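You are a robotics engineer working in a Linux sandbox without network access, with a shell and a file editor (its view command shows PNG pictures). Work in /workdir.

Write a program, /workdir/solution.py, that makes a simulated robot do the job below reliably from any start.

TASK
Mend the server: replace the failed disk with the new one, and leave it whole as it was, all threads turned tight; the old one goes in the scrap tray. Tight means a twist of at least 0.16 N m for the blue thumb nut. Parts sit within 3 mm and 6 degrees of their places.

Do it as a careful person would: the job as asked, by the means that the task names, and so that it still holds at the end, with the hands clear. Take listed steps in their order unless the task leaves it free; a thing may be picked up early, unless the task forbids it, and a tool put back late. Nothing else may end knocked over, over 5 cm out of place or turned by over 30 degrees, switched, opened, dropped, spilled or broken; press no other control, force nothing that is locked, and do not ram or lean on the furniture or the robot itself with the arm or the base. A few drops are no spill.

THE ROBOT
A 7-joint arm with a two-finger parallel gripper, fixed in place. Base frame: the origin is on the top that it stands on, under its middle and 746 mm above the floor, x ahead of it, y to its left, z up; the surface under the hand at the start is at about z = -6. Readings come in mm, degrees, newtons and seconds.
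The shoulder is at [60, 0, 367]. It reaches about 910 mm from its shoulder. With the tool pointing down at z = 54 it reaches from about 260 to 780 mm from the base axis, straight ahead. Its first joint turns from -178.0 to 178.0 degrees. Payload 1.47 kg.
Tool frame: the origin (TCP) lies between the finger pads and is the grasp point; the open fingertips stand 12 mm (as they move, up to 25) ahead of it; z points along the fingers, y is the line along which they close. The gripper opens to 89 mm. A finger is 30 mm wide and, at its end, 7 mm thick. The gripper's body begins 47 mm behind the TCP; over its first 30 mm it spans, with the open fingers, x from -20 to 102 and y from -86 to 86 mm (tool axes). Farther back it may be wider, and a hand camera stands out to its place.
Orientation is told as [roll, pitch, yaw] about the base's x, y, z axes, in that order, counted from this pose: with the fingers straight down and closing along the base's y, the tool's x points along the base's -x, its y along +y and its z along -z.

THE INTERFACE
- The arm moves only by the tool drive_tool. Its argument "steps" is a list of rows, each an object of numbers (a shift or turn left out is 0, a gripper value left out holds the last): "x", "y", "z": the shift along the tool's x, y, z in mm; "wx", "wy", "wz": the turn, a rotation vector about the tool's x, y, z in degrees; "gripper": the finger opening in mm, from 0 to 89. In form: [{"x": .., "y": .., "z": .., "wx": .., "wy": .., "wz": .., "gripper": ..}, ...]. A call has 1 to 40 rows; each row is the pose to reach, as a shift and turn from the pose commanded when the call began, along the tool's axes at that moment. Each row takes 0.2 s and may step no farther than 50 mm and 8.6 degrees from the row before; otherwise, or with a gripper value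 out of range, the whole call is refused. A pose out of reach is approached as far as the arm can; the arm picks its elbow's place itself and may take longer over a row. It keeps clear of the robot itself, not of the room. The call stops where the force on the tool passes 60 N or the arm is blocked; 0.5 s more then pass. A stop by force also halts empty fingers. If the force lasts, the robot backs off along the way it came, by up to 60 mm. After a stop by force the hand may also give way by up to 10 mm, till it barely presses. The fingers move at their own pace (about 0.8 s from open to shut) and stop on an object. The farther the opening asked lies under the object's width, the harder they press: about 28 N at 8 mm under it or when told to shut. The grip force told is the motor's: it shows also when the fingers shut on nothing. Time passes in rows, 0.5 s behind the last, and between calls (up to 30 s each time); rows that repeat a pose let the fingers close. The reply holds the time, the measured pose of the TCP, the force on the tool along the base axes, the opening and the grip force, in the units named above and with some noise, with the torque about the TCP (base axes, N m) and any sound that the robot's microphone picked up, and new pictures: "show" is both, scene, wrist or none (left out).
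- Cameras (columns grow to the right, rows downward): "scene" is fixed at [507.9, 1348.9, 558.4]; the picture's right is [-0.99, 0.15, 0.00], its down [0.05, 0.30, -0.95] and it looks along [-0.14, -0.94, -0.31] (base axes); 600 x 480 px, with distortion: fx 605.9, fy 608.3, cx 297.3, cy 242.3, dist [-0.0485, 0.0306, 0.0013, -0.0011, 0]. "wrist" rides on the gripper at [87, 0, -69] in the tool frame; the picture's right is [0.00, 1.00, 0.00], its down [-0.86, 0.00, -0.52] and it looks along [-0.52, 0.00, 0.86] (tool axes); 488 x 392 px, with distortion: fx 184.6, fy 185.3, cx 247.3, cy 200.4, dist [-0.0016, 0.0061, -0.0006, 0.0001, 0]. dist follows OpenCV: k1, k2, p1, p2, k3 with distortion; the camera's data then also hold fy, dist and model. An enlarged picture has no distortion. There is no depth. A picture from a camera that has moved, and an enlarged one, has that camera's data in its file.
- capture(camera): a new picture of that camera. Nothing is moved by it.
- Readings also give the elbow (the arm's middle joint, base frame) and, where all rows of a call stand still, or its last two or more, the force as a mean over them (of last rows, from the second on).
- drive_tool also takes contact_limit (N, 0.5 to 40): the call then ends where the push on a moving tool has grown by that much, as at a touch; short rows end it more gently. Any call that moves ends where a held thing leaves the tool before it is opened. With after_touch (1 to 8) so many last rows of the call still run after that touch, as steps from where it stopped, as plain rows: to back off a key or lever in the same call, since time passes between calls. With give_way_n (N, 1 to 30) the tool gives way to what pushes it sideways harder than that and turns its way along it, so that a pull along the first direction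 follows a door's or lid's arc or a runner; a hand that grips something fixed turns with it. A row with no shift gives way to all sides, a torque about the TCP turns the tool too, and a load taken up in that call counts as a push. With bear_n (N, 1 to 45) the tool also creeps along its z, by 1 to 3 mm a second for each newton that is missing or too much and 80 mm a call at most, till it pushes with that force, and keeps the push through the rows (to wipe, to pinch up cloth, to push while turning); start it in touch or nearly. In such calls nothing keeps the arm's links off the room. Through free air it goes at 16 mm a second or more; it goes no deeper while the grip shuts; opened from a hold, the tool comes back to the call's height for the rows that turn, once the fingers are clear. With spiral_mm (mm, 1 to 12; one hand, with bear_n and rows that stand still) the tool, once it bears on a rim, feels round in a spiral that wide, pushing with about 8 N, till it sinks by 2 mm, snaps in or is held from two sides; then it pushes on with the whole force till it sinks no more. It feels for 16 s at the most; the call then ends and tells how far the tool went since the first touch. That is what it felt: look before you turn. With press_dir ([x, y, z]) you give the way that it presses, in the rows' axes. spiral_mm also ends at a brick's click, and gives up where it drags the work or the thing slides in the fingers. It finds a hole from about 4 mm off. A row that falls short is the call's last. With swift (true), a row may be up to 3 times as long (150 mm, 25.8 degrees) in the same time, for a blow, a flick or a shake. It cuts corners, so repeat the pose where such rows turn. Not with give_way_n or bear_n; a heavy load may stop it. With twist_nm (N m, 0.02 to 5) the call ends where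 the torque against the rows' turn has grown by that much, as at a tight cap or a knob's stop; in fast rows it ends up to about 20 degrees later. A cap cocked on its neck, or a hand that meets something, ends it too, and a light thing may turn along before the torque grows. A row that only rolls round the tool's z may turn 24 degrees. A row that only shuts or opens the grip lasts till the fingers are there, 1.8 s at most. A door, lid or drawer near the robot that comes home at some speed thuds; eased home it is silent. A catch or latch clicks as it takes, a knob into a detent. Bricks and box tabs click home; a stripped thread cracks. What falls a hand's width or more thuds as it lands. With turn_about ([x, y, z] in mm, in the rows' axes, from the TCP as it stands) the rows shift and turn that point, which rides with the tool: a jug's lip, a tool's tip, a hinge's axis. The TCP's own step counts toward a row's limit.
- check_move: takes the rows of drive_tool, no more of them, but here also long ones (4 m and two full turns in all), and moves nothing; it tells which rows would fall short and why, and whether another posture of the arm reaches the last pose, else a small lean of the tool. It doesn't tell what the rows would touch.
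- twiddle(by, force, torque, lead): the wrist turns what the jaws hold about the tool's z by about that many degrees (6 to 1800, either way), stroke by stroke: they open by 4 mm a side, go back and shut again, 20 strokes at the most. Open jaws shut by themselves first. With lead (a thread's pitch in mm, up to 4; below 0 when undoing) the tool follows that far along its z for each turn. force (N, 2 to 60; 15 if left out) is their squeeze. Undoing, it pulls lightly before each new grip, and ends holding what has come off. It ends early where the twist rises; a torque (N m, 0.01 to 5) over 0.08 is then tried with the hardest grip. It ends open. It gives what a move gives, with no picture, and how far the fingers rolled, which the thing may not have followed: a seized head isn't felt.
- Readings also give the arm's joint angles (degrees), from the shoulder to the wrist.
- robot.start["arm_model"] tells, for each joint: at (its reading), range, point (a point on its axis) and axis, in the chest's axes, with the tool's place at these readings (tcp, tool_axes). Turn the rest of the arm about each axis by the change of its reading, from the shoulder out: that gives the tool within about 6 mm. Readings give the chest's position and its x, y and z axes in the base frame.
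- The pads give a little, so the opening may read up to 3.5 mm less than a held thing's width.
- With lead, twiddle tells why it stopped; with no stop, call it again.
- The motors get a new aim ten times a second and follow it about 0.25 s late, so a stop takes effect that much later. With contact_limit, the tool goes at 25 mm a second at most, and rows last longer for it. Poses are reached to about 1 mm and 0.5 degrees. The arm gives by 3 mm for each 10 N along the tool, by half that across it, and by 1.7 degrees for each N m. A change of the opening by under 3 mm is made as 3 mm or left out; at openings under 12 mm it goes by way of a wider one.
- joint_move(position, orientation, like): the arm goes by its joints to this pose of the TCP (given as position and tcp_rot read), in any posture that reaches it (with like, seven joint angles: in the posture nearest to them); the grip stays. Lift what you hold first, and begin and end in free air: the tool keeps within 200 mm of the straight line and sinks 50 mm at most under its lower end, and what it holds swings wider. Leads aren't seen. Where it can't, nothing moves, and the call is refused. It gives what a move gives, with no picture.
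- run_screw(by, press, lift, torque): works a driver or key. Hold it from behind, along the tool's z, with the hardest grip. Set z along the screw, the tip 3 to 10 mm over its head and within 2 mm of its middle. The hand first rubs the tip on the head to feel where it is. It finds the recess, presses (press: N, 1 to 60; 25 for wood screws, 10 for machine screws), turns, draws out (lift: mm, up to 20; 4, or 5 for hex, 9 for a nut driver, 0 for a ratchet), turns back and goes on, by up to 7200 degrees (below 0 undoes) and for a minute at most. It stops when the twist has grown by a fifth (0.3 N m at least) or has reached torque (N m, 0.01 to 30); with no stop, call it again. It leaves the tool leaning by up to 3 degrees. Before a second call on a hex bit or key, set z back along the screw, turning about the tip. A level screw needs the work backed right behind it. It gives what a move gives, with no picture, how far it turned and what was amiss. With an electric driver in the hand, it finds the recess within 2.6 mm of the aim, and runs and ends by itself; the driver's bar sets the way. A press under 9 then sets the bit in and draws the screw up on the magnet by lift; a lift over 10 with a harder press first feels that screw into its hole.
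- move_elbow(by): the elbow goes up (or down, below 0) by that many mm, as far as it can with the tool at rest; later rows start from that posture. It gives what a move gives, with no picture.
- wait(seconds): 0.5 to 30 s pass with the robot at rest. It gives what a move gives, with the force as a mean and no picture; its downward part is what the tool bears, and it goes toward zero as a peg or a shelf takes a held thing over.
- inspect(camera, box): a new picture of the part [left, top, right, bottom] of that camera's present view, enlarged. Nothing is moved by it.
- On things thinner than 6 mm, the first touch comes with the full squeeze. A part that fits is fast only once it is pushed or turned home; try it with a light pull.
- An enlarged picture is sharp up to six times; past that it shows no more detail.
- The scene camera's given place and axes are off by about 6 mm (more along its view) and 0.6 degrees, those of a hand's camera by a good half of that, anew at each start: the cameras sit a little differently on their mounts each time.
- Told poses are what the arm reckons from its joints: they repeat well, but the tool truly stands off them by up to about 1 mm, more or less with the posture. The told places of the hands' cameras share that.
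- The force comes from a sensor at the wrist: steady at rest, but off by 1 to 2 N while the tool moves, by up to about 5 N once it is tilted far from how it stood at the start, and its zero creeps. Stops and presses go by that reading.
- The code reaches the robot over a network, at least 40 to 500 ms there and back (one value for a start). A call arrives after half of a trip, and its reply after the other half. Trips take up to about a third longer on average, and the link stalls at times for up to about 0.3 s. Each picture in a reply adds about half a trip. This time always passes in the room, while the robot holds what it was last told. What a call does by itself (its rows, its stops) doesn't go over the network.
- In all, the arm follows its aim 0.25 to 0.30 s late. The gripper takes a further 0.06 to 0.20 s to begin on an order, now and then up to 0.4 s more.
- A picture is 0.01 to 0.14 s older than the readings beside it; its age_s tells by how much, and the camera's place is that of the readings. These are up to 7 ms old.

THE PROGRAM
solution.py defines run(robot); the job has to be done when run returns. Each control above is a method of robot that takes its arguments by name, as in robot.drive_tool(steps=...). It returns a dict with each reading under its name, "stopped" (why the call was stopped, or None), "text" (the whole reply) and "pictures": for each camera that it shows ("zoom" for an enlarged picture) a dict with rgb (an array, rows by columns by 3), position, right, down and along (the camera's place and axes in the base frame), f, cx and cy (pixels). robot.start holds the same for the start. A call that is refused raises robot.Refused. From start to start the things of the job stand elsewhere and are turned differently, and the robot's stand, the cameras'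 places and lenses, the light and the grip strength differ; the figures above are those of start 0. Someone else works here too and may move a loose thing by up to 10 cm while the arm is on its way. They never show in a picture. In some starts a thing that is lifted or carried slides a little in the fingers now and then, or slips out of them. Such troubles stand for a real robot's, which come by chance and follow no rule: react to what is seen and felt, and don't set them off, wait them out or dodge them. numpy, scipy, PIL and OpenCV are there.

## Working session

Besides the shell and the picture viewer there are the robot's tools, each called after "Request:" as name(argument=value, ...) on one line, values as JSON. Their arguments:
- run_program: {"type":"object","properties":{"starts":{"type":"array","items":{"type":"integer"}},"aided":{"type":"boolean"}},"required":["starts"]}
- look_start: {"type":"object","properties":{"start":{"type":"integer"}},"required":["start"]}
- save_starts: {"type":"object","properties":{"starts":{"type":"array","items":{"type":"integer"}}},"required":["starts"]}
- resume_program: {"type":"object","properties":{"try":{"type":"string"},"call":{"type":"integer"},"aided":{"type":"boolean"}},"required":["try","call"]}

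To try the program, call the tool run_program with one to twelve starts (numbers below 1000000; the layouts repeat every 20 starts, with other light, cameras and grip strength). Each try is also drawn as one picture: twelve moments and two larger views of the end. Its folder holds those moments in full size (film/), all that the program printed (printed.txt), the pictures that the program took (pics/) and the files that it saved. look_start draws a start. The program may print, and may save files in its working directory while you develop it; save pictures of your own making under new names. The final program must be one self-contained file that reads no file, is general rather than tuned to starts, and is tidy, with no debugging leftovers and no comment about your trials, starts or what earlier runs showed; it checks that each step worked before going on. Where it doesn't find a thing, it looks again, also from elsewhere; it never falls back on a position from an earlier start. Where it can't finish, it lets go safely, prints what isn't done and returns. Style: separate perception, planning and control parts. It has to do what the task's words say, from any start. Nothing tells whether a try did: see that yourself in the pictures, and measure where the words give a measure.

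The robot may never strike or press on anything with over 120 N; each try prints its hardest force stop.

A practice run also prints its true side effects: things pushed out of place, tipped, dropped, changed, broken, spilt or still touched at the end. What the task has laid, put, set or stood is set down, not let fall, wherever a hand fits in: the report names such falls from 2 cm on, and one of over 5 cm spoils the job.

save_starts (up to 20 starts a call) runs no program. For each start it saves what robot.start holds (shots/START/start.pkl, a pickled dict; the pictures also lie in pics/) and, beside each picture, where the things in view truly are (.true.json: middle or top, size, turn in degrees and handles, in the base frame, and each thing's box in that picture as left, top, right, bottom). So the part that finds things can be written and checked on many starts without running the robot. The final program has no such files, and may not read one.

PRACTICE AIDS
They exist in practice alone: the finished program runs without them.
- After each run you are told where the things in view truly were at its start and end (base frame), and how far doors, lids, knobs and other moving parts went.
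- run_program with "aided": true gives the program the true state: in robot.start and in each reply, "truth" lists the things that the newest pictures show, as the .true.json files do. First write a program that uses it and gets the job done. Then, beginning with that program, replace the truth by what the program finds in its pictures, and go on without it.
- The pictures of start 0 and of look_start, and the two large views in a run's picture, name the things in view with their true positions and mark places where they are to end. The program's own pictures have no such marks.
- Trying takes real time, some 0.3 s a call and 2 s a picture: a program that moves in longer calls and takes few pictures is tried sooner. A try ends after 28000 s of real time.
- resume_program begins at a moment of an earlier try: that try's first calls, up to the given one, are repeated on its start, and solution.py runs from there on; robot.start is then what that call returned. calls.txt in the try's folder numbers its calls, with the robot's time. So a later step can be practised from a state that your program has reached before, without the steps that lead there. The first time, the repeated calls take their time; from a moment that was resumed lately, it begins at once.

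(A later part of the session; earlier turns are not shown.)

```bash
cd /workdir && cat src/00_head.py src/30_planning.py src/40_control.py
```

```text
"""Mend the server: open it, swap the failed disk for the new one, and close it again.

The file has five parts: geometry, the shapes of the things, perception, planning and
control.  Lengths are in mm and angles in degrees; a pose is a 4 x 4 matrix.
"""
from collections import namedtuple
from itertools import combinations, product

import cv2
import numpy as np
from scipy.optimize import least_squares
from scipy.spatial.transform import Rotation


class Trouble(Exception):
    """A step did not work out; it may be tried again."""


# ======================================================================================
# Geometry
# ======================================================================================

def pose(x=0.0, y=0.0, z=0.0, rx=0.0, ry=0.0, rz=0.0):
    """The pose with this shift and this rotation vector."""
    result = np.eye(4)
    result[:3, :3] = Rotation.from_rotvec([rx, ry, rz], degrees=True).as_matrix()
    result[:3, 3] = x, y, z
    return result


def inverse(frame):
    return np.linalg.inv(frame)


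def offset(frame, other):
    """Shift and rotation vector that lead from one pose to the other, in the first one's axes."""
    step = inverse(frame) @ other
    return np.r_[step[:3, 3], Rotation.from_matrix(step[:3, :3]).as_rotvec(degrees=True)]


def carry(frame, points):
    """Points given in a frame, in the axes that the frame is given in."""
    return np.asarray(points, float) @ frame[:3, :3].T + frame[:3, 3]


def heading(frame):
    """Where the frame's x axis points, seen from above."""
    return np.degrees(np.arctan2(-frame[0, 1], frame[1, 1])) + (180 if frame[2, 2] < 0 else 0)


def bearing(vector):
    return np.degrees(np.arctan2(vector[1], vector[0]))


def lean(frame):
    """How far the frame's z axis is from the vertical."""
    return np.degrees(np.arccos(min(1.0, abs(frame[2, 2]))))


def upright(frame):
    return pose(*frame[:3, 3], rz=heading(frame))


def raised(frame, by):
    return pose(z=by) @ frame


def wrap(angle, period=360.0):
    return (angle + period / 2) % period - period / 2


def unit(vectors):
    return vectors / (np.linalg.norm(vectors, axis=-1, keepdims=True) + 1e-12)


# ======================================================================================
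# Planning: poses of things in, poses of the tool out
# ======================================================================================

# The TCP's height over the thing's foot, the width held, the opening that clears it, and the
# hardest pull (N) that it may take to get it out of its seat.
Grip = namedtuple('Grip', 'height width opening pull')

DOWNWARD = pose(rx=180)                      # turns an upright frame into a tool's


class Thing:
    """Something on the bench, and where it was last seen.  A part of the server also has a
    grip, a seat in the server's frame, and the height over it at which it meets its guides."""

    def __init__(self, name, shape, grip=None, seat=None, entry=0.0):
        self.name, self.shape, self.grip, self.seat, self.entry = name, shape, grip, seat, entry
        self.place = None
        self.mounted = seat is not None


def tool_over(place, height, camera):
    """The tool pointing down a thing's z axis, with its camera side toward a heading."""
    return place @ pose(z=height, rz=camera - heading(place)) @ DOWNWARD


def outward(place):
    """The heading along a thing's x axis that leads away from the base: easiest for the wrist."""
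    away = bearing(place[:2, 3])
    return away + wrap(heading(place) - away, 180)


def lookout(point, height, camera):
    """The tool tilted so that the hand camera looks straight down, near a point."""
    return tool_over(pose(*point), height, camera) @ pose(ry=30)


def stroke_ends(stud, server):
    """The widest two camera headings between which the wrist can roll over a stud, such that
    the fingers open clear of the hood's handle at both."""
    away = bearing(stud[:2, 3])
    free = [camera for camera in away + np.arange(-130, 131) if abs(wrap(camera - heading(server), 180)) < 52]
    return free[0], free[-1]


def lying_disk(middle):
    """The four ways in which a disk can lie flat along a frame's x axis, around its origin."""
    return [middle @ pose(rz=way) @ pose(-DISK_HEIGHT / 2, 0, 4, ry=90) @ pose(rz=face)
            for way, face in product((0, 180), repeat=2)]


def extent(low, high, frame):
    """The upright box around a box that is given in a frame."""
    corners = carry(frame, list(product(*zip(low, high))))
    return corners.min(0), corners.max(0)


def apron(mat):
    """Points of the bench along the mat's long side toward the robot, in the mat's frame."""
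    side = np.sign(inverse(mat)[1, 3])
    return np.array([(x, side * y, -MAT_HEIGHT) for x in range(-260, 261, 10) for y in range(145, 286, 10)], float)


def hand_boxes(tool, opening):
    return [extent(low, high, tool) for low, high, _ in hand_shape(opening, whole=True).solids]


def clearance(boxes, blocks, shifts=np.zeros((1, 3))):
    """How far the boxes stay from those blocks that reach up to them, for each shift."""
    return np.min([np.full(len(shifts), 99.0)]
                  + [np.maximum(shifts + box[0] - block[1], block[0] - shifts - box[1])[:, :2].max(1)
                     for box, block in product(boxes, blocks) if box[0][2] < block[1][2] + 10], axis=0)


def parking_place(part, camera, mat, blocks):
    """A place near the server, on the mat or else beside it, where a part and the hand on it are
    clear of the blocks (given in the mat's frame)."""
    turn = pose(rz=camera - heading(mat))
    boxes = [extent(*part.shape.bounds(), turn)]
    boxes += hand_boxes(tool_over(turn, part.grip.height, heading(turn)), part.grip.opening)
    beside = apron(mat)
    for low, high in (mat_shape().bounds(), (beside.min(0), beside.max(0))):
        spots = np.array(list(product(np.arange(low[0], high[0], 5), np.arange(low[1], high[1], 5), high[2:])))
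        reach = np.linalg.norm(carry(mat, spots)[:, :2], axis=1)
        room = [clearance(boxes, blocks, spots), reach - 290, 735 - reach]
        for near, far in boxes:
            overhang = (5, 5) if near[2] < 10 else (200, 60)
            room.append((np.minimum(high - spots - far, spots + near - low)[:, :2] + overhang).min(1))
        room = np.min(room, axis=0)
        best = np.argmax(30 * np.minimum(room, 22) - np.linalg.norm(spots, axis=1))
        if room[best] >= 16:
            return mat @ pose(*spots[best]) @ turn
    raise Trouble(f'there is no room to set the {part.name} down')


def tipping_path(tray, hold, side, last_tilt):
    """Tool poses that stand the held disk's foot on the tray's floor and then lay it back, so
    that it swivels between the pads.  `hold` is its pose in the tool's frame; the hand ends at
    the tray's end toward the camera (side 1) or at the other (-1)."""
    along = upright(tray) @ pose(rz=90)
    frame = along @ pose(rz=outward(along) - heading(along))
    swivel = np.array([0, 0, 9.0])
    foot = hold[:3, 3] - swivel
    length, askew = np.hypot(foot[0], foot[2]), np.degrees(np.arctan2(foot[0], foot[2]))
    angles = np.arange(28, 76.1, 1.5)
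    path = []
    for angle, tilt in zip(angles, np.linspace(angles[0] + side * askew, last_tilt, len(angles))):
        sine, cosine = np.sin(np.radians(angle)), np.cos(np.radians(angle))
        at = (side * (length * sine - DISK_HEIGHT / 2), 0, 4 + 3.5 * sine + length * cosine)
        path.append(frame @ pose(*at, ry=side * tilt) @ DOWNWARD @ pose(*-swivel))
    return path


def glide(start, end, spin, step, eased=True):
    """Poses along the straight line from one tool pose to another, turning by `spin` about the
    vertical on the way."""
    shift = end[:3, 3] - start[:3, 3]
    tilt = offset(start, pose(rz=-spin) @ end)[3:]
    count = max(np.linalg.norm(shift) / step, (abs(spin) + np.linalg.norm(tilt)) / 8, 1e-6)
    count = int(np.ceil(count + (1.5 if eased and count > 0.2 else 0)))
    pace = np.minimum(np.arange(1, count + 1), np.arange(count, 0, -1)).clip(None, 2.5 if eased else 1)
    path = []
    for share in np.cumsum(pace) / pace.sum():
        between = pose(rz=share * spin) @ start @ pose(0, 0, 0, *share * tilt)
        between[:3, 3] = start[:3, 3] + share * shift
        path.append(between)
    return path


# ======================================================================================
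# Control: the arm, the cameras and the job
# ======================================================================================

class Arm:
    """Moves of the tool, each checked against the readings."""

    def __init__(self, robot):
        self.robot = robot
        self.sounds = []
        self.note(robot.start)
        self.aim = self.tool                 # the commanded pose, which rows are counted from

    def note(self, reply):
        self.reply = reply
        self.tool = pose(*reply['position'])
        self.tool[:3, :3] = Rotation.from_euler('xyz', reply['tcp_rot'], degrees=True).as_matrix() * (-1, 1, -1)
        self.opening = reply['grip_width']
        if reply.get('heard'):
            self.sounds.append(str(reply['heard']))

    def push(self):
        """The force against the fingers' direction."""
        return -np.dot(self.reply['force'], self.tool[:3, 2])

    def twist(self):
        """The torque against tightening."""
        return -np.dot(self.reply['torque'], self.tool[:3, 2])

    def rows(self, path):
        return [dict(zip(('x', 'y', 'z', 'wx', 'wy', 'wz'), offset(self.aim, tool).tolist())) for tool in path]

    def send(self, rows, **limits):
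        """Run rows.  True if they ended at the touch or twist that was asked for."""
        self.note(self.robot.drive_tool(steps=rows, **limits))
        self.aim = self.aim @ pose(*(rows[-1].get(key, 0) for key in ('x', 'y', 'z', 'wx', 'wy', 'wz')))
        stopped, miss = self.reply['stopped'], abs(offset(self.aim, self.tool))
        if stopped:
            self.aim = self.tool
            if 'asked' not in stopped.split(';')[0]:
                raise Trouble(stopped.split(';')[0])
        elif miss[:3].max() > 5 + 0.5 * np.linalg.norm(self.reply['force']) or miss[3:].max() > 5:
            self.aim = self.tool
            raise Trouble('the arm fell short of its aim')
        return bool(stopped)

    def follow(self, path, opening=None, **limits):
        """Go through poses, a row for each."""
        while path:
            turned = np.cumsum([np.linalg.norm(offset(a, b)[3:]) for a, b in zip([self.aim] + path, path[:40])])
            count = max(1, int((turned < 172).sum()))
            rows = self.rows(path[:count])
            if opening is not None:
                rows[0]['gripper'] = opening
            if self.send(rows, **limits):
                return True
            path = path[count:]
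        return False

    def route(self, stops, step, eased=True):
        """Poses by way of these stops, along which the wrist never turns through its limit."""
        path, start, wrist = [], self.aim, -self.reply['joint angles'][6]
        wrist += wrap(heading(start) - bearing(start[:2, 3]) - wrist)
        for end in stops:
            swing = wrap(bearing(end[:2, 3]) - bearing(start[:2, 3]))
            spin = wrap(heading(end) - heading(start))
            if abs(spin) > 5:
                spin = wrap(wrist + spin - swing) - wrist + swing
            path += glide(start, end, spin, step, eased)
            start, wrist = end, wrist + spin - swing
        return path

    def move(self, *stops, step=40, opening=None):
        self.follow(self.route(stops, step), opening)

    def feel(self, target, limit, step=5):
        """Go straight toward a pose.  True if a touch of this many newtons ended the move."""
        return self.follow(self.route([target], step, eased=False), contact_limit=limit)

    def trim(self, within=0.5):
        """Take out what the tool still misses of its aim."""
        target = self.aim
        for _ in range(3):
            miss = offset(self.tool, target)
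            if np.hypot(*miss[:2]) < within and abs(miss[2]) < 2 * within and abs(miss[3:]).max() < within:
                break
            self.follow([self.aim @ pose(*0.7 * miss)])
            self.aim = target

    def wiggle(self, radius, force):
        """Bear down and circle a little, which helps a part over a lip."""
        shares = np.linspace(0, 1, 21)[1:]
        circle = radius * np.sin(np.pi * shares) * np.exp(6j * np.pi * shares)
        rows = [{'x': point.real, 'y': point.imag, 'wz': 0.5 * np.sin(10 * np.pi * share)}
                for point, share in zip(circle, shares)]
        self.note(self.robot.drive_tool(steps=rows, bear_n=force))
        self.aim = self.tool

    def twisted(self):
        """Whether the elbow has drifted far to one side."""
        joints = self.reply['joint angles']
        return abs(joints[2]) > 30 or abs(joints[4]) > 25

    def untwist(self):
        """Bring the elbow back over the line from the shoulder to the hand."""
        away = bearing(self.tool[:2, 3])
        like = [away, 0, 0, 110, 0, 70, wrap(away - heading(self.tool))]
        self.note(self.robot.joint_move(position=self.reply['position'], orientation=self.reply['tcp_rot'],
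                                        like=[float(angle) for angle in like]))
        self.aim = self.tool

    def reaches(self, path):
        return 'every row is in reach' in self.robot.check_move(steps=self.rows(path))['text']

    def open(self, opening):
        self.send([{'gripper': opening}])

    def shut(self, width):
        """Grip something of this width."""
        self.send([{'gripper': width - 12 if width >= 24 else 0}])
        self.check_width(width)

    def holds(self, width):
        return abs(self.opening - width + 0.5) <= 3.5

    def check_width(self, width):
        if not self.holds(width):
            raise Trouble(f'the fingers are {self.opening:.0f} mm apart, not {width:.0f}')

    @staticmethod
    def roll_rows(angle, step, sink=0.0, depth=0.0):
        """Rows that roll the tool about its z (clockwise from above) while it sinks from a depth."""
        count = int(np.ceil(abs(angle) / step))
        return [{'wz': angle * k / count, 'z': depth + sink * k / count} for k in range(1, count + 1)]


class Cameras:
    """Undistorted pictures, enlarged to what matters."""

    def __init__(self, robot, arm):
        self.robot, self.arm = robot, arm
        self.wide = View(robot.start['pictures']['wrist'])
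        self.on_tool = inverse(arm.tool) @ self.wide.told
        self.mount = np.eye(4)

    def enlarge(self, camera, box):
        return self.robot.inspect(camera=camera, box=[int(edge) for edge in box])['pictures']['zoom']

    def scene(self):
        height, width = self.robot.start['pictures']['scene']['rgb'].shape[:2]
        return View(self.enlarge('scene', (0, 0, width - 1, height - 1)))

    def wrist(self, points=None, screens=()):
        """The hand camera's view of these points, or its whole view."""
        size = np.array(self.wide.rgb.shape[1::-1]) - 1.0
        low, high = 0 * size, size
        if points is not None:
            self.wide.camera = self.arm.tool @ self.on_tool @ self.mount
            pixels = self.wide.project(points).clip(0, size)
            low, high = pixels.min(0), pixels.max(0)
        span = size * max(((high - low) / size).max(), 1 / 6)
        corner = ((low + high - span) / 2).clip(0, size - span)
        view = View(self.enlarge('wrist', np.r_[corner, corner + span]), self.mount, screens)
        view.screens.append((hand_shape(self.arm.opening), self.tool_of(view)))
        return view

    def tool_of(self, view):
        return view.told @ inverse(self.on_tool)
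```

```bash
cd /workdir && sed -n '520,580p' runs/022_start31/log.txt | cut -c1-260
```

```text
  730.4  > find_stud second thumb nut
  730.4  > find server
  732.8     send 2 {'y': 0.7, 'z': -9.8, 'wx': 0.4, 'wz': 0.5}  -> [  0.2  -0.1 243.2   0.    0.3] F [0.0, -0.4, -0.6] Tz 0.01 g 31.6 j -22 -3 -10 135 -1 47 -35  
  732.8     locate_among v091 hood sup 1.00 at [ 0.1 -0.8 84.5  0.1  0.1] d [ 0.08 -0.84  0.55 -0.    0.07  0.06] 0.3s
  735.1     send 3 {'x': 32.9, 'z': 25.6}  -> [ 32.6   0.6 217.1  -0.    0.3] F [0.0, -0.3, -0.2] Tz 0.02 g 31.6 j -21 5 -9 131 1 44 -34  
  735.1     locate v092 stud sup 0.97 at [58.1  1.  -0.   0.   0. ] d [ 0.06  1.   -0.   -0.   -0.    0.  ] 0.0s
  735.1  > pick_up second thumb nut
  735.1  > reach_for second thumb nut
  735.1  > find second thumb nut
  737.9     send 5 {'x': 128.6, 'y': -55.0, 'z': 5.7}  -> [161.8  55.8 211.3  -0.    0.3] F [-0.1, -0.3, -0.5] Tz 0.02 g 31.6 j -14 20 -4 111 2 48 -22  
  737.9     locate_among v093 second thumb nut sup 0.97 at [161.6  54.7   0.3  -0.7   0.2] d [ 0.08 -1.04  0.03  0.    0.    1.75] 0.1s
  740.7     send 5 {'y': 1.1, 'z': 139.0}  -> [162.1  53.8  72.7  -0.1   0.3] F [0.1, -0.5, -0.2] Tz 0.02 g 31.6 j -15 37 -3 112 3 31 -24  
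  740.7     locate_among v094 second thumb nut sup 1.00 at [162.   55.2   0.3  -3.1   0.2] d [ 0.4   0.51 -0.03 -0.   -0.   -2.41] 0.1s
  743.0     send 3 {'x': 0.4, 'y': -0.5, 'z': 27.0}  -> [161.7  53.9  45.1  -0.1   0.3] F [0.0, -0.2, -0.2] Tz 0.02 g 31.6 j -15 41 -3 111 4 28 -24  
  744.2     send 1 {'y': -0.8, 'z': -0.8}  -> [162.5  55.2  46.5  -0.    0.3] F [0.1, -0.3, -0.4] Tz 0.02 g 31.6 j -15 40 -3 111 4 28 -24  
  745.4     send 1 {'x': -0.4}  -> [162.6  55.   46.3  -0.1   0.5] F [0.1, -0.4, -0.4] Tz 0.03 g 31.6 j -15 41 -3 110 3 29 -24  
  746.5     send 1 {'x': -0.4}  -> [161.6  55.   46.2  -0.    0.4] F [0.0, -0.2, -0.5] Tz 0.02 g 31.6 j -15 41 -2 111 4 28 -24  
  746.5  > stays second thumb nut
  746.5     locate_among v095 second thumb nut sup 0.35 at [170.3  41.3   1.5  -3.1   3.7] d [  9.03 -13.46   1.27   3.     1.9    0.05] 0.2s
  746.5  > find second thumb nut
  749.5     send 6 {'z': -166.1}  -> [161.3  54.1 212.6  -0.    0.4] F [0.1, -0.4, -0.5] Tz 0.02 g 31.6 j -14 20 -4 110 2 49 -23  
  749.5     locate_among v096 second thumb nut sup 0.06 at [152.9  57.8   0.3  -3.1   0.2] d [-9.21  2.07  0.   -0.   -0.   -0.  ] 0.2s
  749.5  > hunt second thumb nut
  752.5     send 6 {'z': -100.0, 'wx': -0.8, 'wy': 30.0, 'wz': 3.0}  -> [161.4  53.6 312.   -2.9  30.1] F [0.2, -0.1, -0.6] Tz 0.02 g 31.6 j -18 -1 -1 132 26 23 -42  
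  752.5     locate_among v097 second thumb nut sup 0.00 at [162.   55.2   0.3  -3.1   0.2] d [0. 0. 0. 0. 0. 0.] 0.1s
  756.2     send 9 {'wx': 30.0, 'wz': -52.0}  -> [160.9  53.3 311.8  57.2  30.2] F [0.1, -0.3, -0.4] Tz 0.04 g 31.6 j -25 13 -4 107 35 65 -107  
  756.2     locate_among v098 second thumb nut sup 0.93 at [121.9  -8.7   0.1  -1.9   0.2] d [-36.58 -65.96   0.01   0.01   0.01   1.22] 0.1s
  761.3     send 17 {'x': -116.7, 'y': -105.5, 'z': -67.4, 'wx': -23.4, 'wy': -23.6, 'wz': 87.4}  -> [ -0.1  -1.9 312.1 -32.7   0.4] F [0.1, -0.2, -0.3] Tz 0.02 g 31.6 j -29 -8 -4 129 0 59 -4  
  762.5     send 1 {'UNTWIST': 1.0}  -> [ -0.2  -1.8 311.6 -32.6   0.3] F [0.0, -0.3, -0.4] Tz 0.02 g 31.6 j -29 -8 -4 129 0 59 -4  
  764.7     send 6 {'x': 106.7, 'y': -59.0, 'z': 100.2, 'wy': -0.3, 'wz': -32.6}  -> [122.9 -10.5 213.2  -0.2   0.3] F [0.0, -0.9, -0.4] Tz 0.01 g 31.6 j -26 19 0 112 0 48 -29  
  764.7     locate_among v099 second thumb nut sup 0.99 at [123.3  -9.3   0.1  -1.9   0.2] d [ 1.46 -0.55  0.01  0.01  0.   -0.01] 0.1s
  767.4     send 5 {'x': 1.4, 'y': 0.6, 'z': 139.0}  -> [123.9 -10.3  73.4  -0.2   0.2] F [0.0, -0.4, -0.2] Tz 0.02 g 31.6 j -25 36 0 114 0 30 -29  
  767.4     locate_among v100 second thumb nut sup 1.00 at [123.7  -9.1   0.1  -5.2   0.2] d [ 0.34  0.18 -0.04 -0.01 -0.   -3.35] 0.1s
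  769.9     send 3 {'x': 0.3, 'z': 27.0}  -> [128.3 -12.5  64.1  -0.6   1.1] F [-7.5, 4.8, 30.9] Tz -0.16 g 31.6 j -24 38 -1 112 -1 30 -28  
  771.1     send 1 {'x': -3.2, 'y': -2.5, 'z': 12.6, 'wx': 0.8, 'wy': 0.4, 'wz': -0.4}  -> [129.7 -11.7  62.7  -0.6   1.1] F [-5.8, 5.6, 46.1] Tz -0.39 g 31.6 j -24 38 -1 111 -1 31 -28  
  771.1  !! reach_for Trouble('the arm fell short of its aim')
  771.1  !! pick_up Trouble('the arm fell short of its aim')
  771.1  !! screw_on Trouble('the arm fell short of its aim')
  771.1  > recover
  775.2     send 1 {'gripper': 39.6}  -> [129.1 -11.8  62.1  -0.5   1.4] F [-0.1, -0.3, -0.5] Tz 0.02 g 39.7 j -24 39 -1 111 -1 32 -28  
  776.6     send 6 {'z': -30.0} {'contact_limit': 10} -> [127.1  -8.7  49.4   0.4   1. ] F [-0.1, -0.3, -0.4] Tz 0.03 g 39.7 j -25 40 0 111 0 30 -29 STOP 3: touch 
  776.6  > screw_on second thumb nut
  776.6  > find_stud second thumb nut
  776.6  > find server
  779.1     send 7 {'x': -2.6, 'y': -0.6, 'z': -162.7}  -> [126.1  -9.1 212.5   0.4   0.7] F [-0.2, -0.1, -0.7] Tz 0.01 g 39.7 j -25 20 0 111 0 50 -30  
  781.1     send 5 {'x': -127.5, 'y': -9.5, 'z': -29.9, 'wy': 0.9, 'wz': 0.4}  -> [ -1.5  -0.  242.8  -0.    0.6] F [0.1, -0.1, -0.8] Tz 0.02 g 39.7 j -29 -3 -4 136 0 47 -36  
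  781.1     locate_among v101 hood sup 1.00 at [-0.7  1.8 84.2 -0.2  0. ] d [-0.69  1.82  0.17  0.    0.04 -0.16] 0.3s
  783.6     send 3 {'x': 32.3, 'y': -2.5, 'z': 25.9}  -> [ 32.    0.7 217.    0.    0.5] F [0.0, -0.3, -0.5] Tz 0.02 g 39.7 j -27 4 -2 132 0 43 -34  
  783.6     locate v102 stud sup 0.94 at [59.  -0.8 -0.   0.   0. ] d [ 0.99 -0.84 -0.    0.    0.    0.  ] 0.0s
  783.6  > pick_up second thumb nut
  783.6  > reach_for second thumb nut
  783.6  > find second thumb nut
  786.0     send 4 {'x': 91.4, 'y': 11.3, 'z': 6.0}  -> [123.  -10.9 211.9  -0.2   0.4] F [0.0, -0.6, -0.7] Tz 0.02 g 32.5 j -24 19 -1 113 0 48 -29  
  786.0     locate_among v103 second thumb nut sup 0.97 at [124.2 -11.1   0.   -3.6   0.2] d [-0.24 -0.58  0.05  0.01  0.01  1.49] 0.1s
  788.8     send 5 {'y': 0.6, 'z': 139.0}  -> [124.2 -11.2  73.   -0.2   0.5] F [0.3, -0.3, -0.5] Tz 0.02 g 32.5 j -25 36 -1 114 1 30 -30  
  788.8     locate_among v104 second thumb nut sup 1.00 at [124.4 -10.5  -0.   -6.6   0.2] d [ 0.19  0.65 -0.03 -0.01 -0.   -2.97] 0.1s
  791.1     send 3 {'y': -0.6, 'z': 27.0}  -> [129.5 -13.8  64.2  -0.3   1. ] F [-7.4, 3.5, 31.3] Tz -0.09 g 32.5 j -23 38 -2 112 0 30 -28  
  792.3     send 1 {'x': -3.5, 'y': -2.4, 'z': 12.7, 'wx': 0.8}  -> [130.4 -13.4  62.6  -0.4   1.1] F [-5.9, 5.2, 46.8] Tz -0.27 g 32.5 j -23 38 -2 111 0 31 -28  
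  792.3  !! reach_for Trouble('the arm fell short of its aim')
  792.3  !! pick_up Trouble('the arm fell short of its aim')
  792.3  !! screw_on Trouble('the arm fell short of its aim')
```

```bash
cd /workdir && cat src/10_shapes.py
```

```text
# ======================================================================================
# Shapes: what the things look like.  Each has its origin under its middle, z up.
# ======================================================================================

# How the colour (r, g, b) changes on crossing an edge inward.
ANY = (0.0, 0.0, 0.0)
LIGHTER = (0.58, 0.58, 0.58)
DARKER = (-0.58, -0.58, -0.58)


class Shape:
    """Edges, coloured spots and solids of a thing, in its own frame."""

    def __init__(self, period=180, aliases=()):
        self.period = period                 # its outline is the same after this turn (0: round)
        self.aliases = aliases               # moves after which it looks much the same
        self.edges = np.zeros((0, 12))       # point, direction, inward direction, colour change
        self.spots = []                      # (colour, points)
        self.solids = []                     # (low corner, high corner, is an upright cylinder)
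        self.posts = []                      # cylinders whose outline shows: x, y, radius, z0, z1

    def add(self, points, along, inward, change):
        columns = np.broadcast_arrays(points, along, inward, change)
        self.edges = np.vstack([self.edges, np.hstack(columns)])

    def line(self, start, end, inward=(0, 0, 0), change=ANY, step=3.0):
        start, end = np.array(start, float), np.array(end, float)
        count = max(1, int(np.linalg.norm(end - start) / step))
        shares = (np.arange(count)[:, None] + 0.5) / count
        self.add(start + shares * (end - start), unit(end - start), inward, change)

    def rectangle(self, x, y, z, length, width, change=ANY, step=3.0):
        a, b = length / 2, width / 2
        for side in (-1, 1):
            self.line((x - a, y + side * b, z), (x + a, y + side * b, z), (0, -side, 0), change, step)
            self.line((x + side * a, y - b, z), (x + side * a, y + b, z), (-side, 0, 0), change, step)

    def ring(self, x, y, z, radius, change=ANY, count=24):
        angle = np.arange(count) * 2 * np.pi / count
        out = np.c_[np.cos(angle), np.sin(angle), 0 * angle]
        self.add((x, y, z) + radius * out, np.cross((0, 0, 1), out), -out, change)

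    def paint(self, colour, xs, ys, zs):
        self.spots.append((colour, np.array(list(product(xs, ys, zs)), float)))

    def box(self, x, y, length, width, z0, z1):
        low, high = (x - length / 2, y - width / 2, z0), (x + length / 2, y + width / 2, z1)
        self.solids.append((np.array(low), np.array(high), False))

    def walls(self, length, width, thickness, height):
        for side in (-1, 1):
            self.box(0, side * (width - thickness) / 2, length, thickness, 0, height)
            self.box(side * (length - thickness) / 2, 0, thickness, width, 0, height)

    def cylinder(self, x, y, radius, z0, z1):
        low, high = (x - radius, y - radius, z0), (x + radius, y + radius, z1)
        self.solids.append((np.array(low), np.array(high), True))

    def bounds(self):
        return (np.min([solid[0] for solid in self.solids], axis=0),
                np.max([solid[1] for solid in self.solids], axis=0))

    def edges_from(self, eye):
        """All edges, with the outlines of the cylinders as they show from this point."""
        outlines = Shape()
        for x, y, radius, z0, z1 in self.posts:
            toward = np.array([eye[0] - x, eye[1] - y, 0.0])
            near = radius / max(np.linalg.norm(toward), 1.01 * radius)
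            for side in (-1, 1):
                out = near * unit(toward) + side * np.sqrt(1 - near ** 2) * np.cross((0, 0, 1), unit(toward))
                outlines.line((x, y, z0) + radius * out, (x, y, z1) + radius * out, step=1.5)
        return np.vstack([self.edges, outlines.edges])

    def hides(self, points, eye, margin):
        """Which points the solids, grown by the margin, hide from the eye."""
        ray = eye - points + 1e-9
        hidden = np.zeros(len(points), bool)
        for low, high, is_round in self.solids:
            ends = (low - margin - points) / ray, (high + margin - points) / ray
            enter, leave = np.minimum(*ends).max(1).clip(0), np.maximum(*ends).min(1).clip(None, 1)
            if is_round:
                start, flat = points[:, :2] - (low + high)[:2] / 2, ray[:, :2]
                square = (flat ** 2).sum(1)
                middle = -(start * flat).sum(1) / square
                miss = ((start + middle[:, None] * flat) ** 2).sum(1)
                half = np.sqrt((((high[0] - low[0]) / 2 + margin) ** 2 - miss).clip(0) / square)
                enter, leave = np.maximum(enter, middle - half), np.minimum(leave, middle + half)
            hidden |= enter < leave
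        return hidden


STUDS = (-58.0, 58.0)                        # along the server's x
SLOTS = (-36.0, -12.0, 12.0, 36.0)
STUD_TOP = 160.0
DISK_SEAT, BAR_SEAT, FAN_SEAT, HOOD_SEAT, NUT_SEAT = 14.0, 122.0, 132.0, 84.0, 148.0
NUT_HEIGHT, DISK_HEIGHT, MAT_HEIGHT = 14.0, 108.0, 6.0


def hood_shape():
    shape = Shape(aliases=[pose(x) for x in (-12, -6, 6, 12)])
    shape.box(0, 0, 148, 86, 0, 64)
    shape.box(0, 0, 52, 14, 64, 81)
    shape.rectangle(0, 0, 64, 148, 86)
    for x, y in product(np.arange(-45, 46, 6), (-26, 26)):
        shape.rectangle(x, y, 64, 2.8, 20, DARKER, step=9)
    for x in STUDS:
        shape.ring(x, 0, 64, 3.25, DARKER, count=16)
    shape.paint('grey', (-68, -52, 52, 68), (-34, -22, 22, 34), [64])
    return shape


def fan_shape():
    shape = Shape()
    shape.box(0, 0, 96, 48, 0, 14)
    shape.box(0, 0, 134, 24, 0, 14)
    for end, side, z in product((-1, 1), (-1, 1), (0, 14)):
        shape.line((end * 5, side * 24, z), (end * 43, side * 24, z))
        shape.line((end * 49, side * 12, z), (end * 65, side * 12, z))
        shape.line((end * 67, 0, z), (end * 67, side * 10, z), step=2)
    for end in (-1, 1):
        shape.ring(end * 24, 0, 14, 6.3, LIGHTER)
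        shape.ring(end * 24, 0, 14, 8.45)
        shape.ring(end * 24, 0, 14, 21.85)
        shape.ring(end * 58, 0, 14, 3.25, count=16)
    shape.paint('grey', (-50, -24, 0, 24, 50), (-7, 7), [14])
    return shape


def bar_shape():
    shape = Shape()
    shape.box(0, 0, 134, 24, 0, 10)
    for z, side in product((0, 10), (-1, 1)):
        shape.line((-65, side * 12, z), (65, side * 12, z), step=4)
        shape.line((side * 67, -10, z), (side * 67, 10, z), step=1.5)
    for x in STUDS:
        shape.ring(x, 0, 10, 3.25, count=16)
    shape.paint('yellow', np.arange(-60, 61, 15), (-8, 8), [10])
    return shape


def nut_shape():
    shape = Shape(period=0)
    shape.cylinder(0, 0, 12.42, 3, NUT_HEIGHT)
    shape.cylinder(0, 0, 6, 0, 3)
    shape.ring(0, 0, NUT_HEIGHT, 12.42, count=50)
    shape.ring(0, 0, 3, 12.42, count=38)
    shape.ring(0, 0, NUT_HEIGHT, 2.8, count=16)
    shape.paint('blue', (-7, 7), (-7, 0, 7), [NUT_HEIGHT])
    shape.paint('blue', (-8.8, 8.8), (-8.8, 8.8), (5, 8.5, 12))
    return shape


def disk_shape(colour, tint=ANY):
    """A disk with its light face toward x.  Cap and tags have a colour; the foot is keyed."""
    shape = Shape(aliases=[pose(rz=180)])
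    shape.box(0, 0, 7, 70, 0, 107.7)
    for side, change in ((-1, tint), (1, DARKER)):
        shape.line((side * 3.5, -33, 107.7), (side * 3.5, 33, 107.7))
        shape.line((-2.7, side * 35, 107.7), (2.7, side * 35, 107.7), step=0.8)
        shape.line((side * 3.5, -33, 100), (side * 3.5, 33, 100), step=6)
        for way in (-1, 1):
            shape.line((way * 3.5, side * 35, 30), (way * 3.5, side * 35, 106), step=4)
            shape.line((side * 4.4, -21, 89 + 8 * way), (side * 4.4, 21, 89 + 8 * way), (0, 0, -way), change)
            shape.line((side * 4.4, 22 * way, 82), (side * 4.4, 22 * way, 96), (0, -way, 0), change)
    shape.line((3.5, -22, 4.3), (3.5, 22, 4.3), (0, 0, 1), LIGHTER, step=2)
    shape.line((3.5, -22, 0), (3.5, 22, 0), (0, 0, 1), DARKER, step=4)
    shape.line((-3.5, -22, 4), (-3.5, 11, 4))
    shape.line((-3.5, 13, 0), (-3.5, 22, 0))
    angle = np.radians(np.arange(-70, 71, 7))
    out = np.c_[0 * angle, np.sin(angle), -np.cos(angle)]
    shape.add((-4.2, 0, 68.5) + 14.3 * out, np.cross((1, 0, 0), out), -out, LIGHTER)
    shape.paint(colour, [0], (-30, -22, 22, 30), [DISK_HEIGHT])
    shape.paint(colour, (-3.5, 3.5), np.arange(-28, 29, 8), [104])
    return shape


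def tray_shape():
    shape = Shape()
    shape.walls(106, 140, 3, 30)
    shape.rectangle(0, 0, 30, 106, 140, step=4)
    shape.rectangle(0, 0, 30, 100, 134, step=8)
    shape.rectangle(0, 0, 0, 106, 140, step=8)
    shape.paint('red', (-46, 46), np.arange(-60, 61, 20), [30])
    return shape


def stud_shape(places=(0.0,), foot=NUT_SEAT + 2):
    shape = Shape(period=0)
    for x in places:
        shape.cylinder(x, 0, 2.55, 0, STUD_TOP - 1.1)
        shape.ring(x, 0, STUD_TOP, 1.48, count=16)
        shape.ring(x, 0, STUD_TOP - 1.1, 2.55, count=8)
        shape.posts.append((x, 0, 2.55, foot, STUD_TOP - 2))
    return shape


def case_shape():
    shape = stud_shape(STUDS, foot=125)
    shape.period = 180
    shape.walls(148, 86, 2.5, HOOD_SEAT)
    shape.rectangle(0, 0, HOOD_SEAT, 148, 86)
    return shape


def mat_shape():
    shape = Shape()
    shape.box(0, 0, 660, 280, -MAT_HEIGHT, 0)
    shape.rectangle(0, 0, 0, 660, 280, step=12)
    shape.paint('green', np.arange(-315, 316, 70), (-125, 125), [0])
    return shape


def hand_shape(opening, whole=False):
    """Fingers, knuckles and body in the tool's frame; the whole hand also has the camera."""
    shape = Shape()
    for side in (-1, 1):
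        shape.box(0, side * (opening / 2 + 6.5), 30, 13, -30, fingertip(opening))
        shape.box(0, side * (opening / 2 + 21), 36, 42, -60, -20)
    shape.box(0, 0, 80, 124, -300, -47)
    if whole:
        shape.box(0, 0, 120, 110, -300, -95)
        shape.box(80, 0, 90, 60, -200, -60)
    return shape


def fingertip(opening):
    """How far the fingertips stand ahead of the TCP."""
    return float(np.interp(opening, (36, 48, 70, 89), (24, 23, 18, 12)))


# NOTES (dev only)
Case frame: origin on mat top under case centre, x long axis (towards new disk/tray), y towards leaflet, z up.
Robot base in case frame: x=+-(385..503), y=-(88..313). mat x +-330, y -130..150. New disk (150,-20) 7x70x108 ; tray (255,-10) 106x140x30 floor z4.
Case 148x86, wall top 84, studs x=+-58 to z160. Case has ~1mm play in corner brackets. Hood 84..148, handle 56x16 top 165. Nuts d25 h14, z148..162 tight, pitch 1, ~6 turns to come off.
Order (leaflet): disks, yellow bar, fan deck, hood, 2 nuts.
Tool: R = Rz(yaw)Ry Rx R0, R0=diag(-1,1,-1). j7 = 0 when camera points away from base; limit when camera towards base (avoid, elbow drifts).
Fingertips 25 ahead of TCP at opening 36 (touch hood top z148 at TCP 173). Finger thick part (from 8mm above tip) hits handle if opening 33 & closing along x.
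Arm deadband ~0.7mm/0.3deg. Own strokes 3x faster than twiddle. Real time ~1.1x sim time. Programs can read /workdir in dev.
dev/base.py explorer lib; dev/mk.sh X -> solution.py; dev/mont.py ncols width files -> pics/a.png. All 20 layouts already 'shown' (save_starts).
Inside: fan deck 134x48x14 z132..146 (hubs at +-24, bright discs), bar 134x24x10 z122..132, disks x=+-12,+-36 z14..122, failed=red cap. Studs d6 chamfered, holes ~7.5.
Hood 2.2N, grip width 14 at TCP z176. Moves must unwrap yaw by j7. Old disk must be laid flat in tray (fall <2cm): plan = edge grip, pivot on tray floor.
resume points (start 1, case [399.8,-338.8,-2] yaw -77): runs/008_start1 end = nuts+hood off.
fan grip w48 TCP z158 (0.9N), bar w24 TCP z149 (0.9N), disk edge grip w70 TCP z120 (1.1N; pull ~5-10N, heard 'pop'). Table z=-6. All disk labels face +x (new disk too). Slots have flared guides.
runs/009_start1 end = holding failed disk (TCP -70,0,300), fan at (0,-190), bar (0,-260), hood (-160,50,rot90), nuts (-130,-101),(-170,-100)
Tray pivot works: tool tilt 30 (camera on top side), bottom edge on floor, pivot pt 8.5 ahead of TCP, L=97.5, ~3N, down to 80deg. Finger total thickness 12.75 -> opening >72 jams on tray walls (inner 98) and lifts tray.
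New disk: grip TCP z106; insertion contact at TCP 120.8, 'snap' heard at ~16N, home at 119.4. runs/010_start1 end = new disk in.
Start 1 has random slips (hood slipped out once at lift). Bar/fan go on studs fine with 1mm offset. runs/011_start1 call 429 = bar+fan back, hood just gripped on mat.
Without hood, nut slid down the stud w/o engaging thread.
Replays (resume) are NOT deterministic unless cached; slips seen right at lift-off (fan, hood stayed near place).
```

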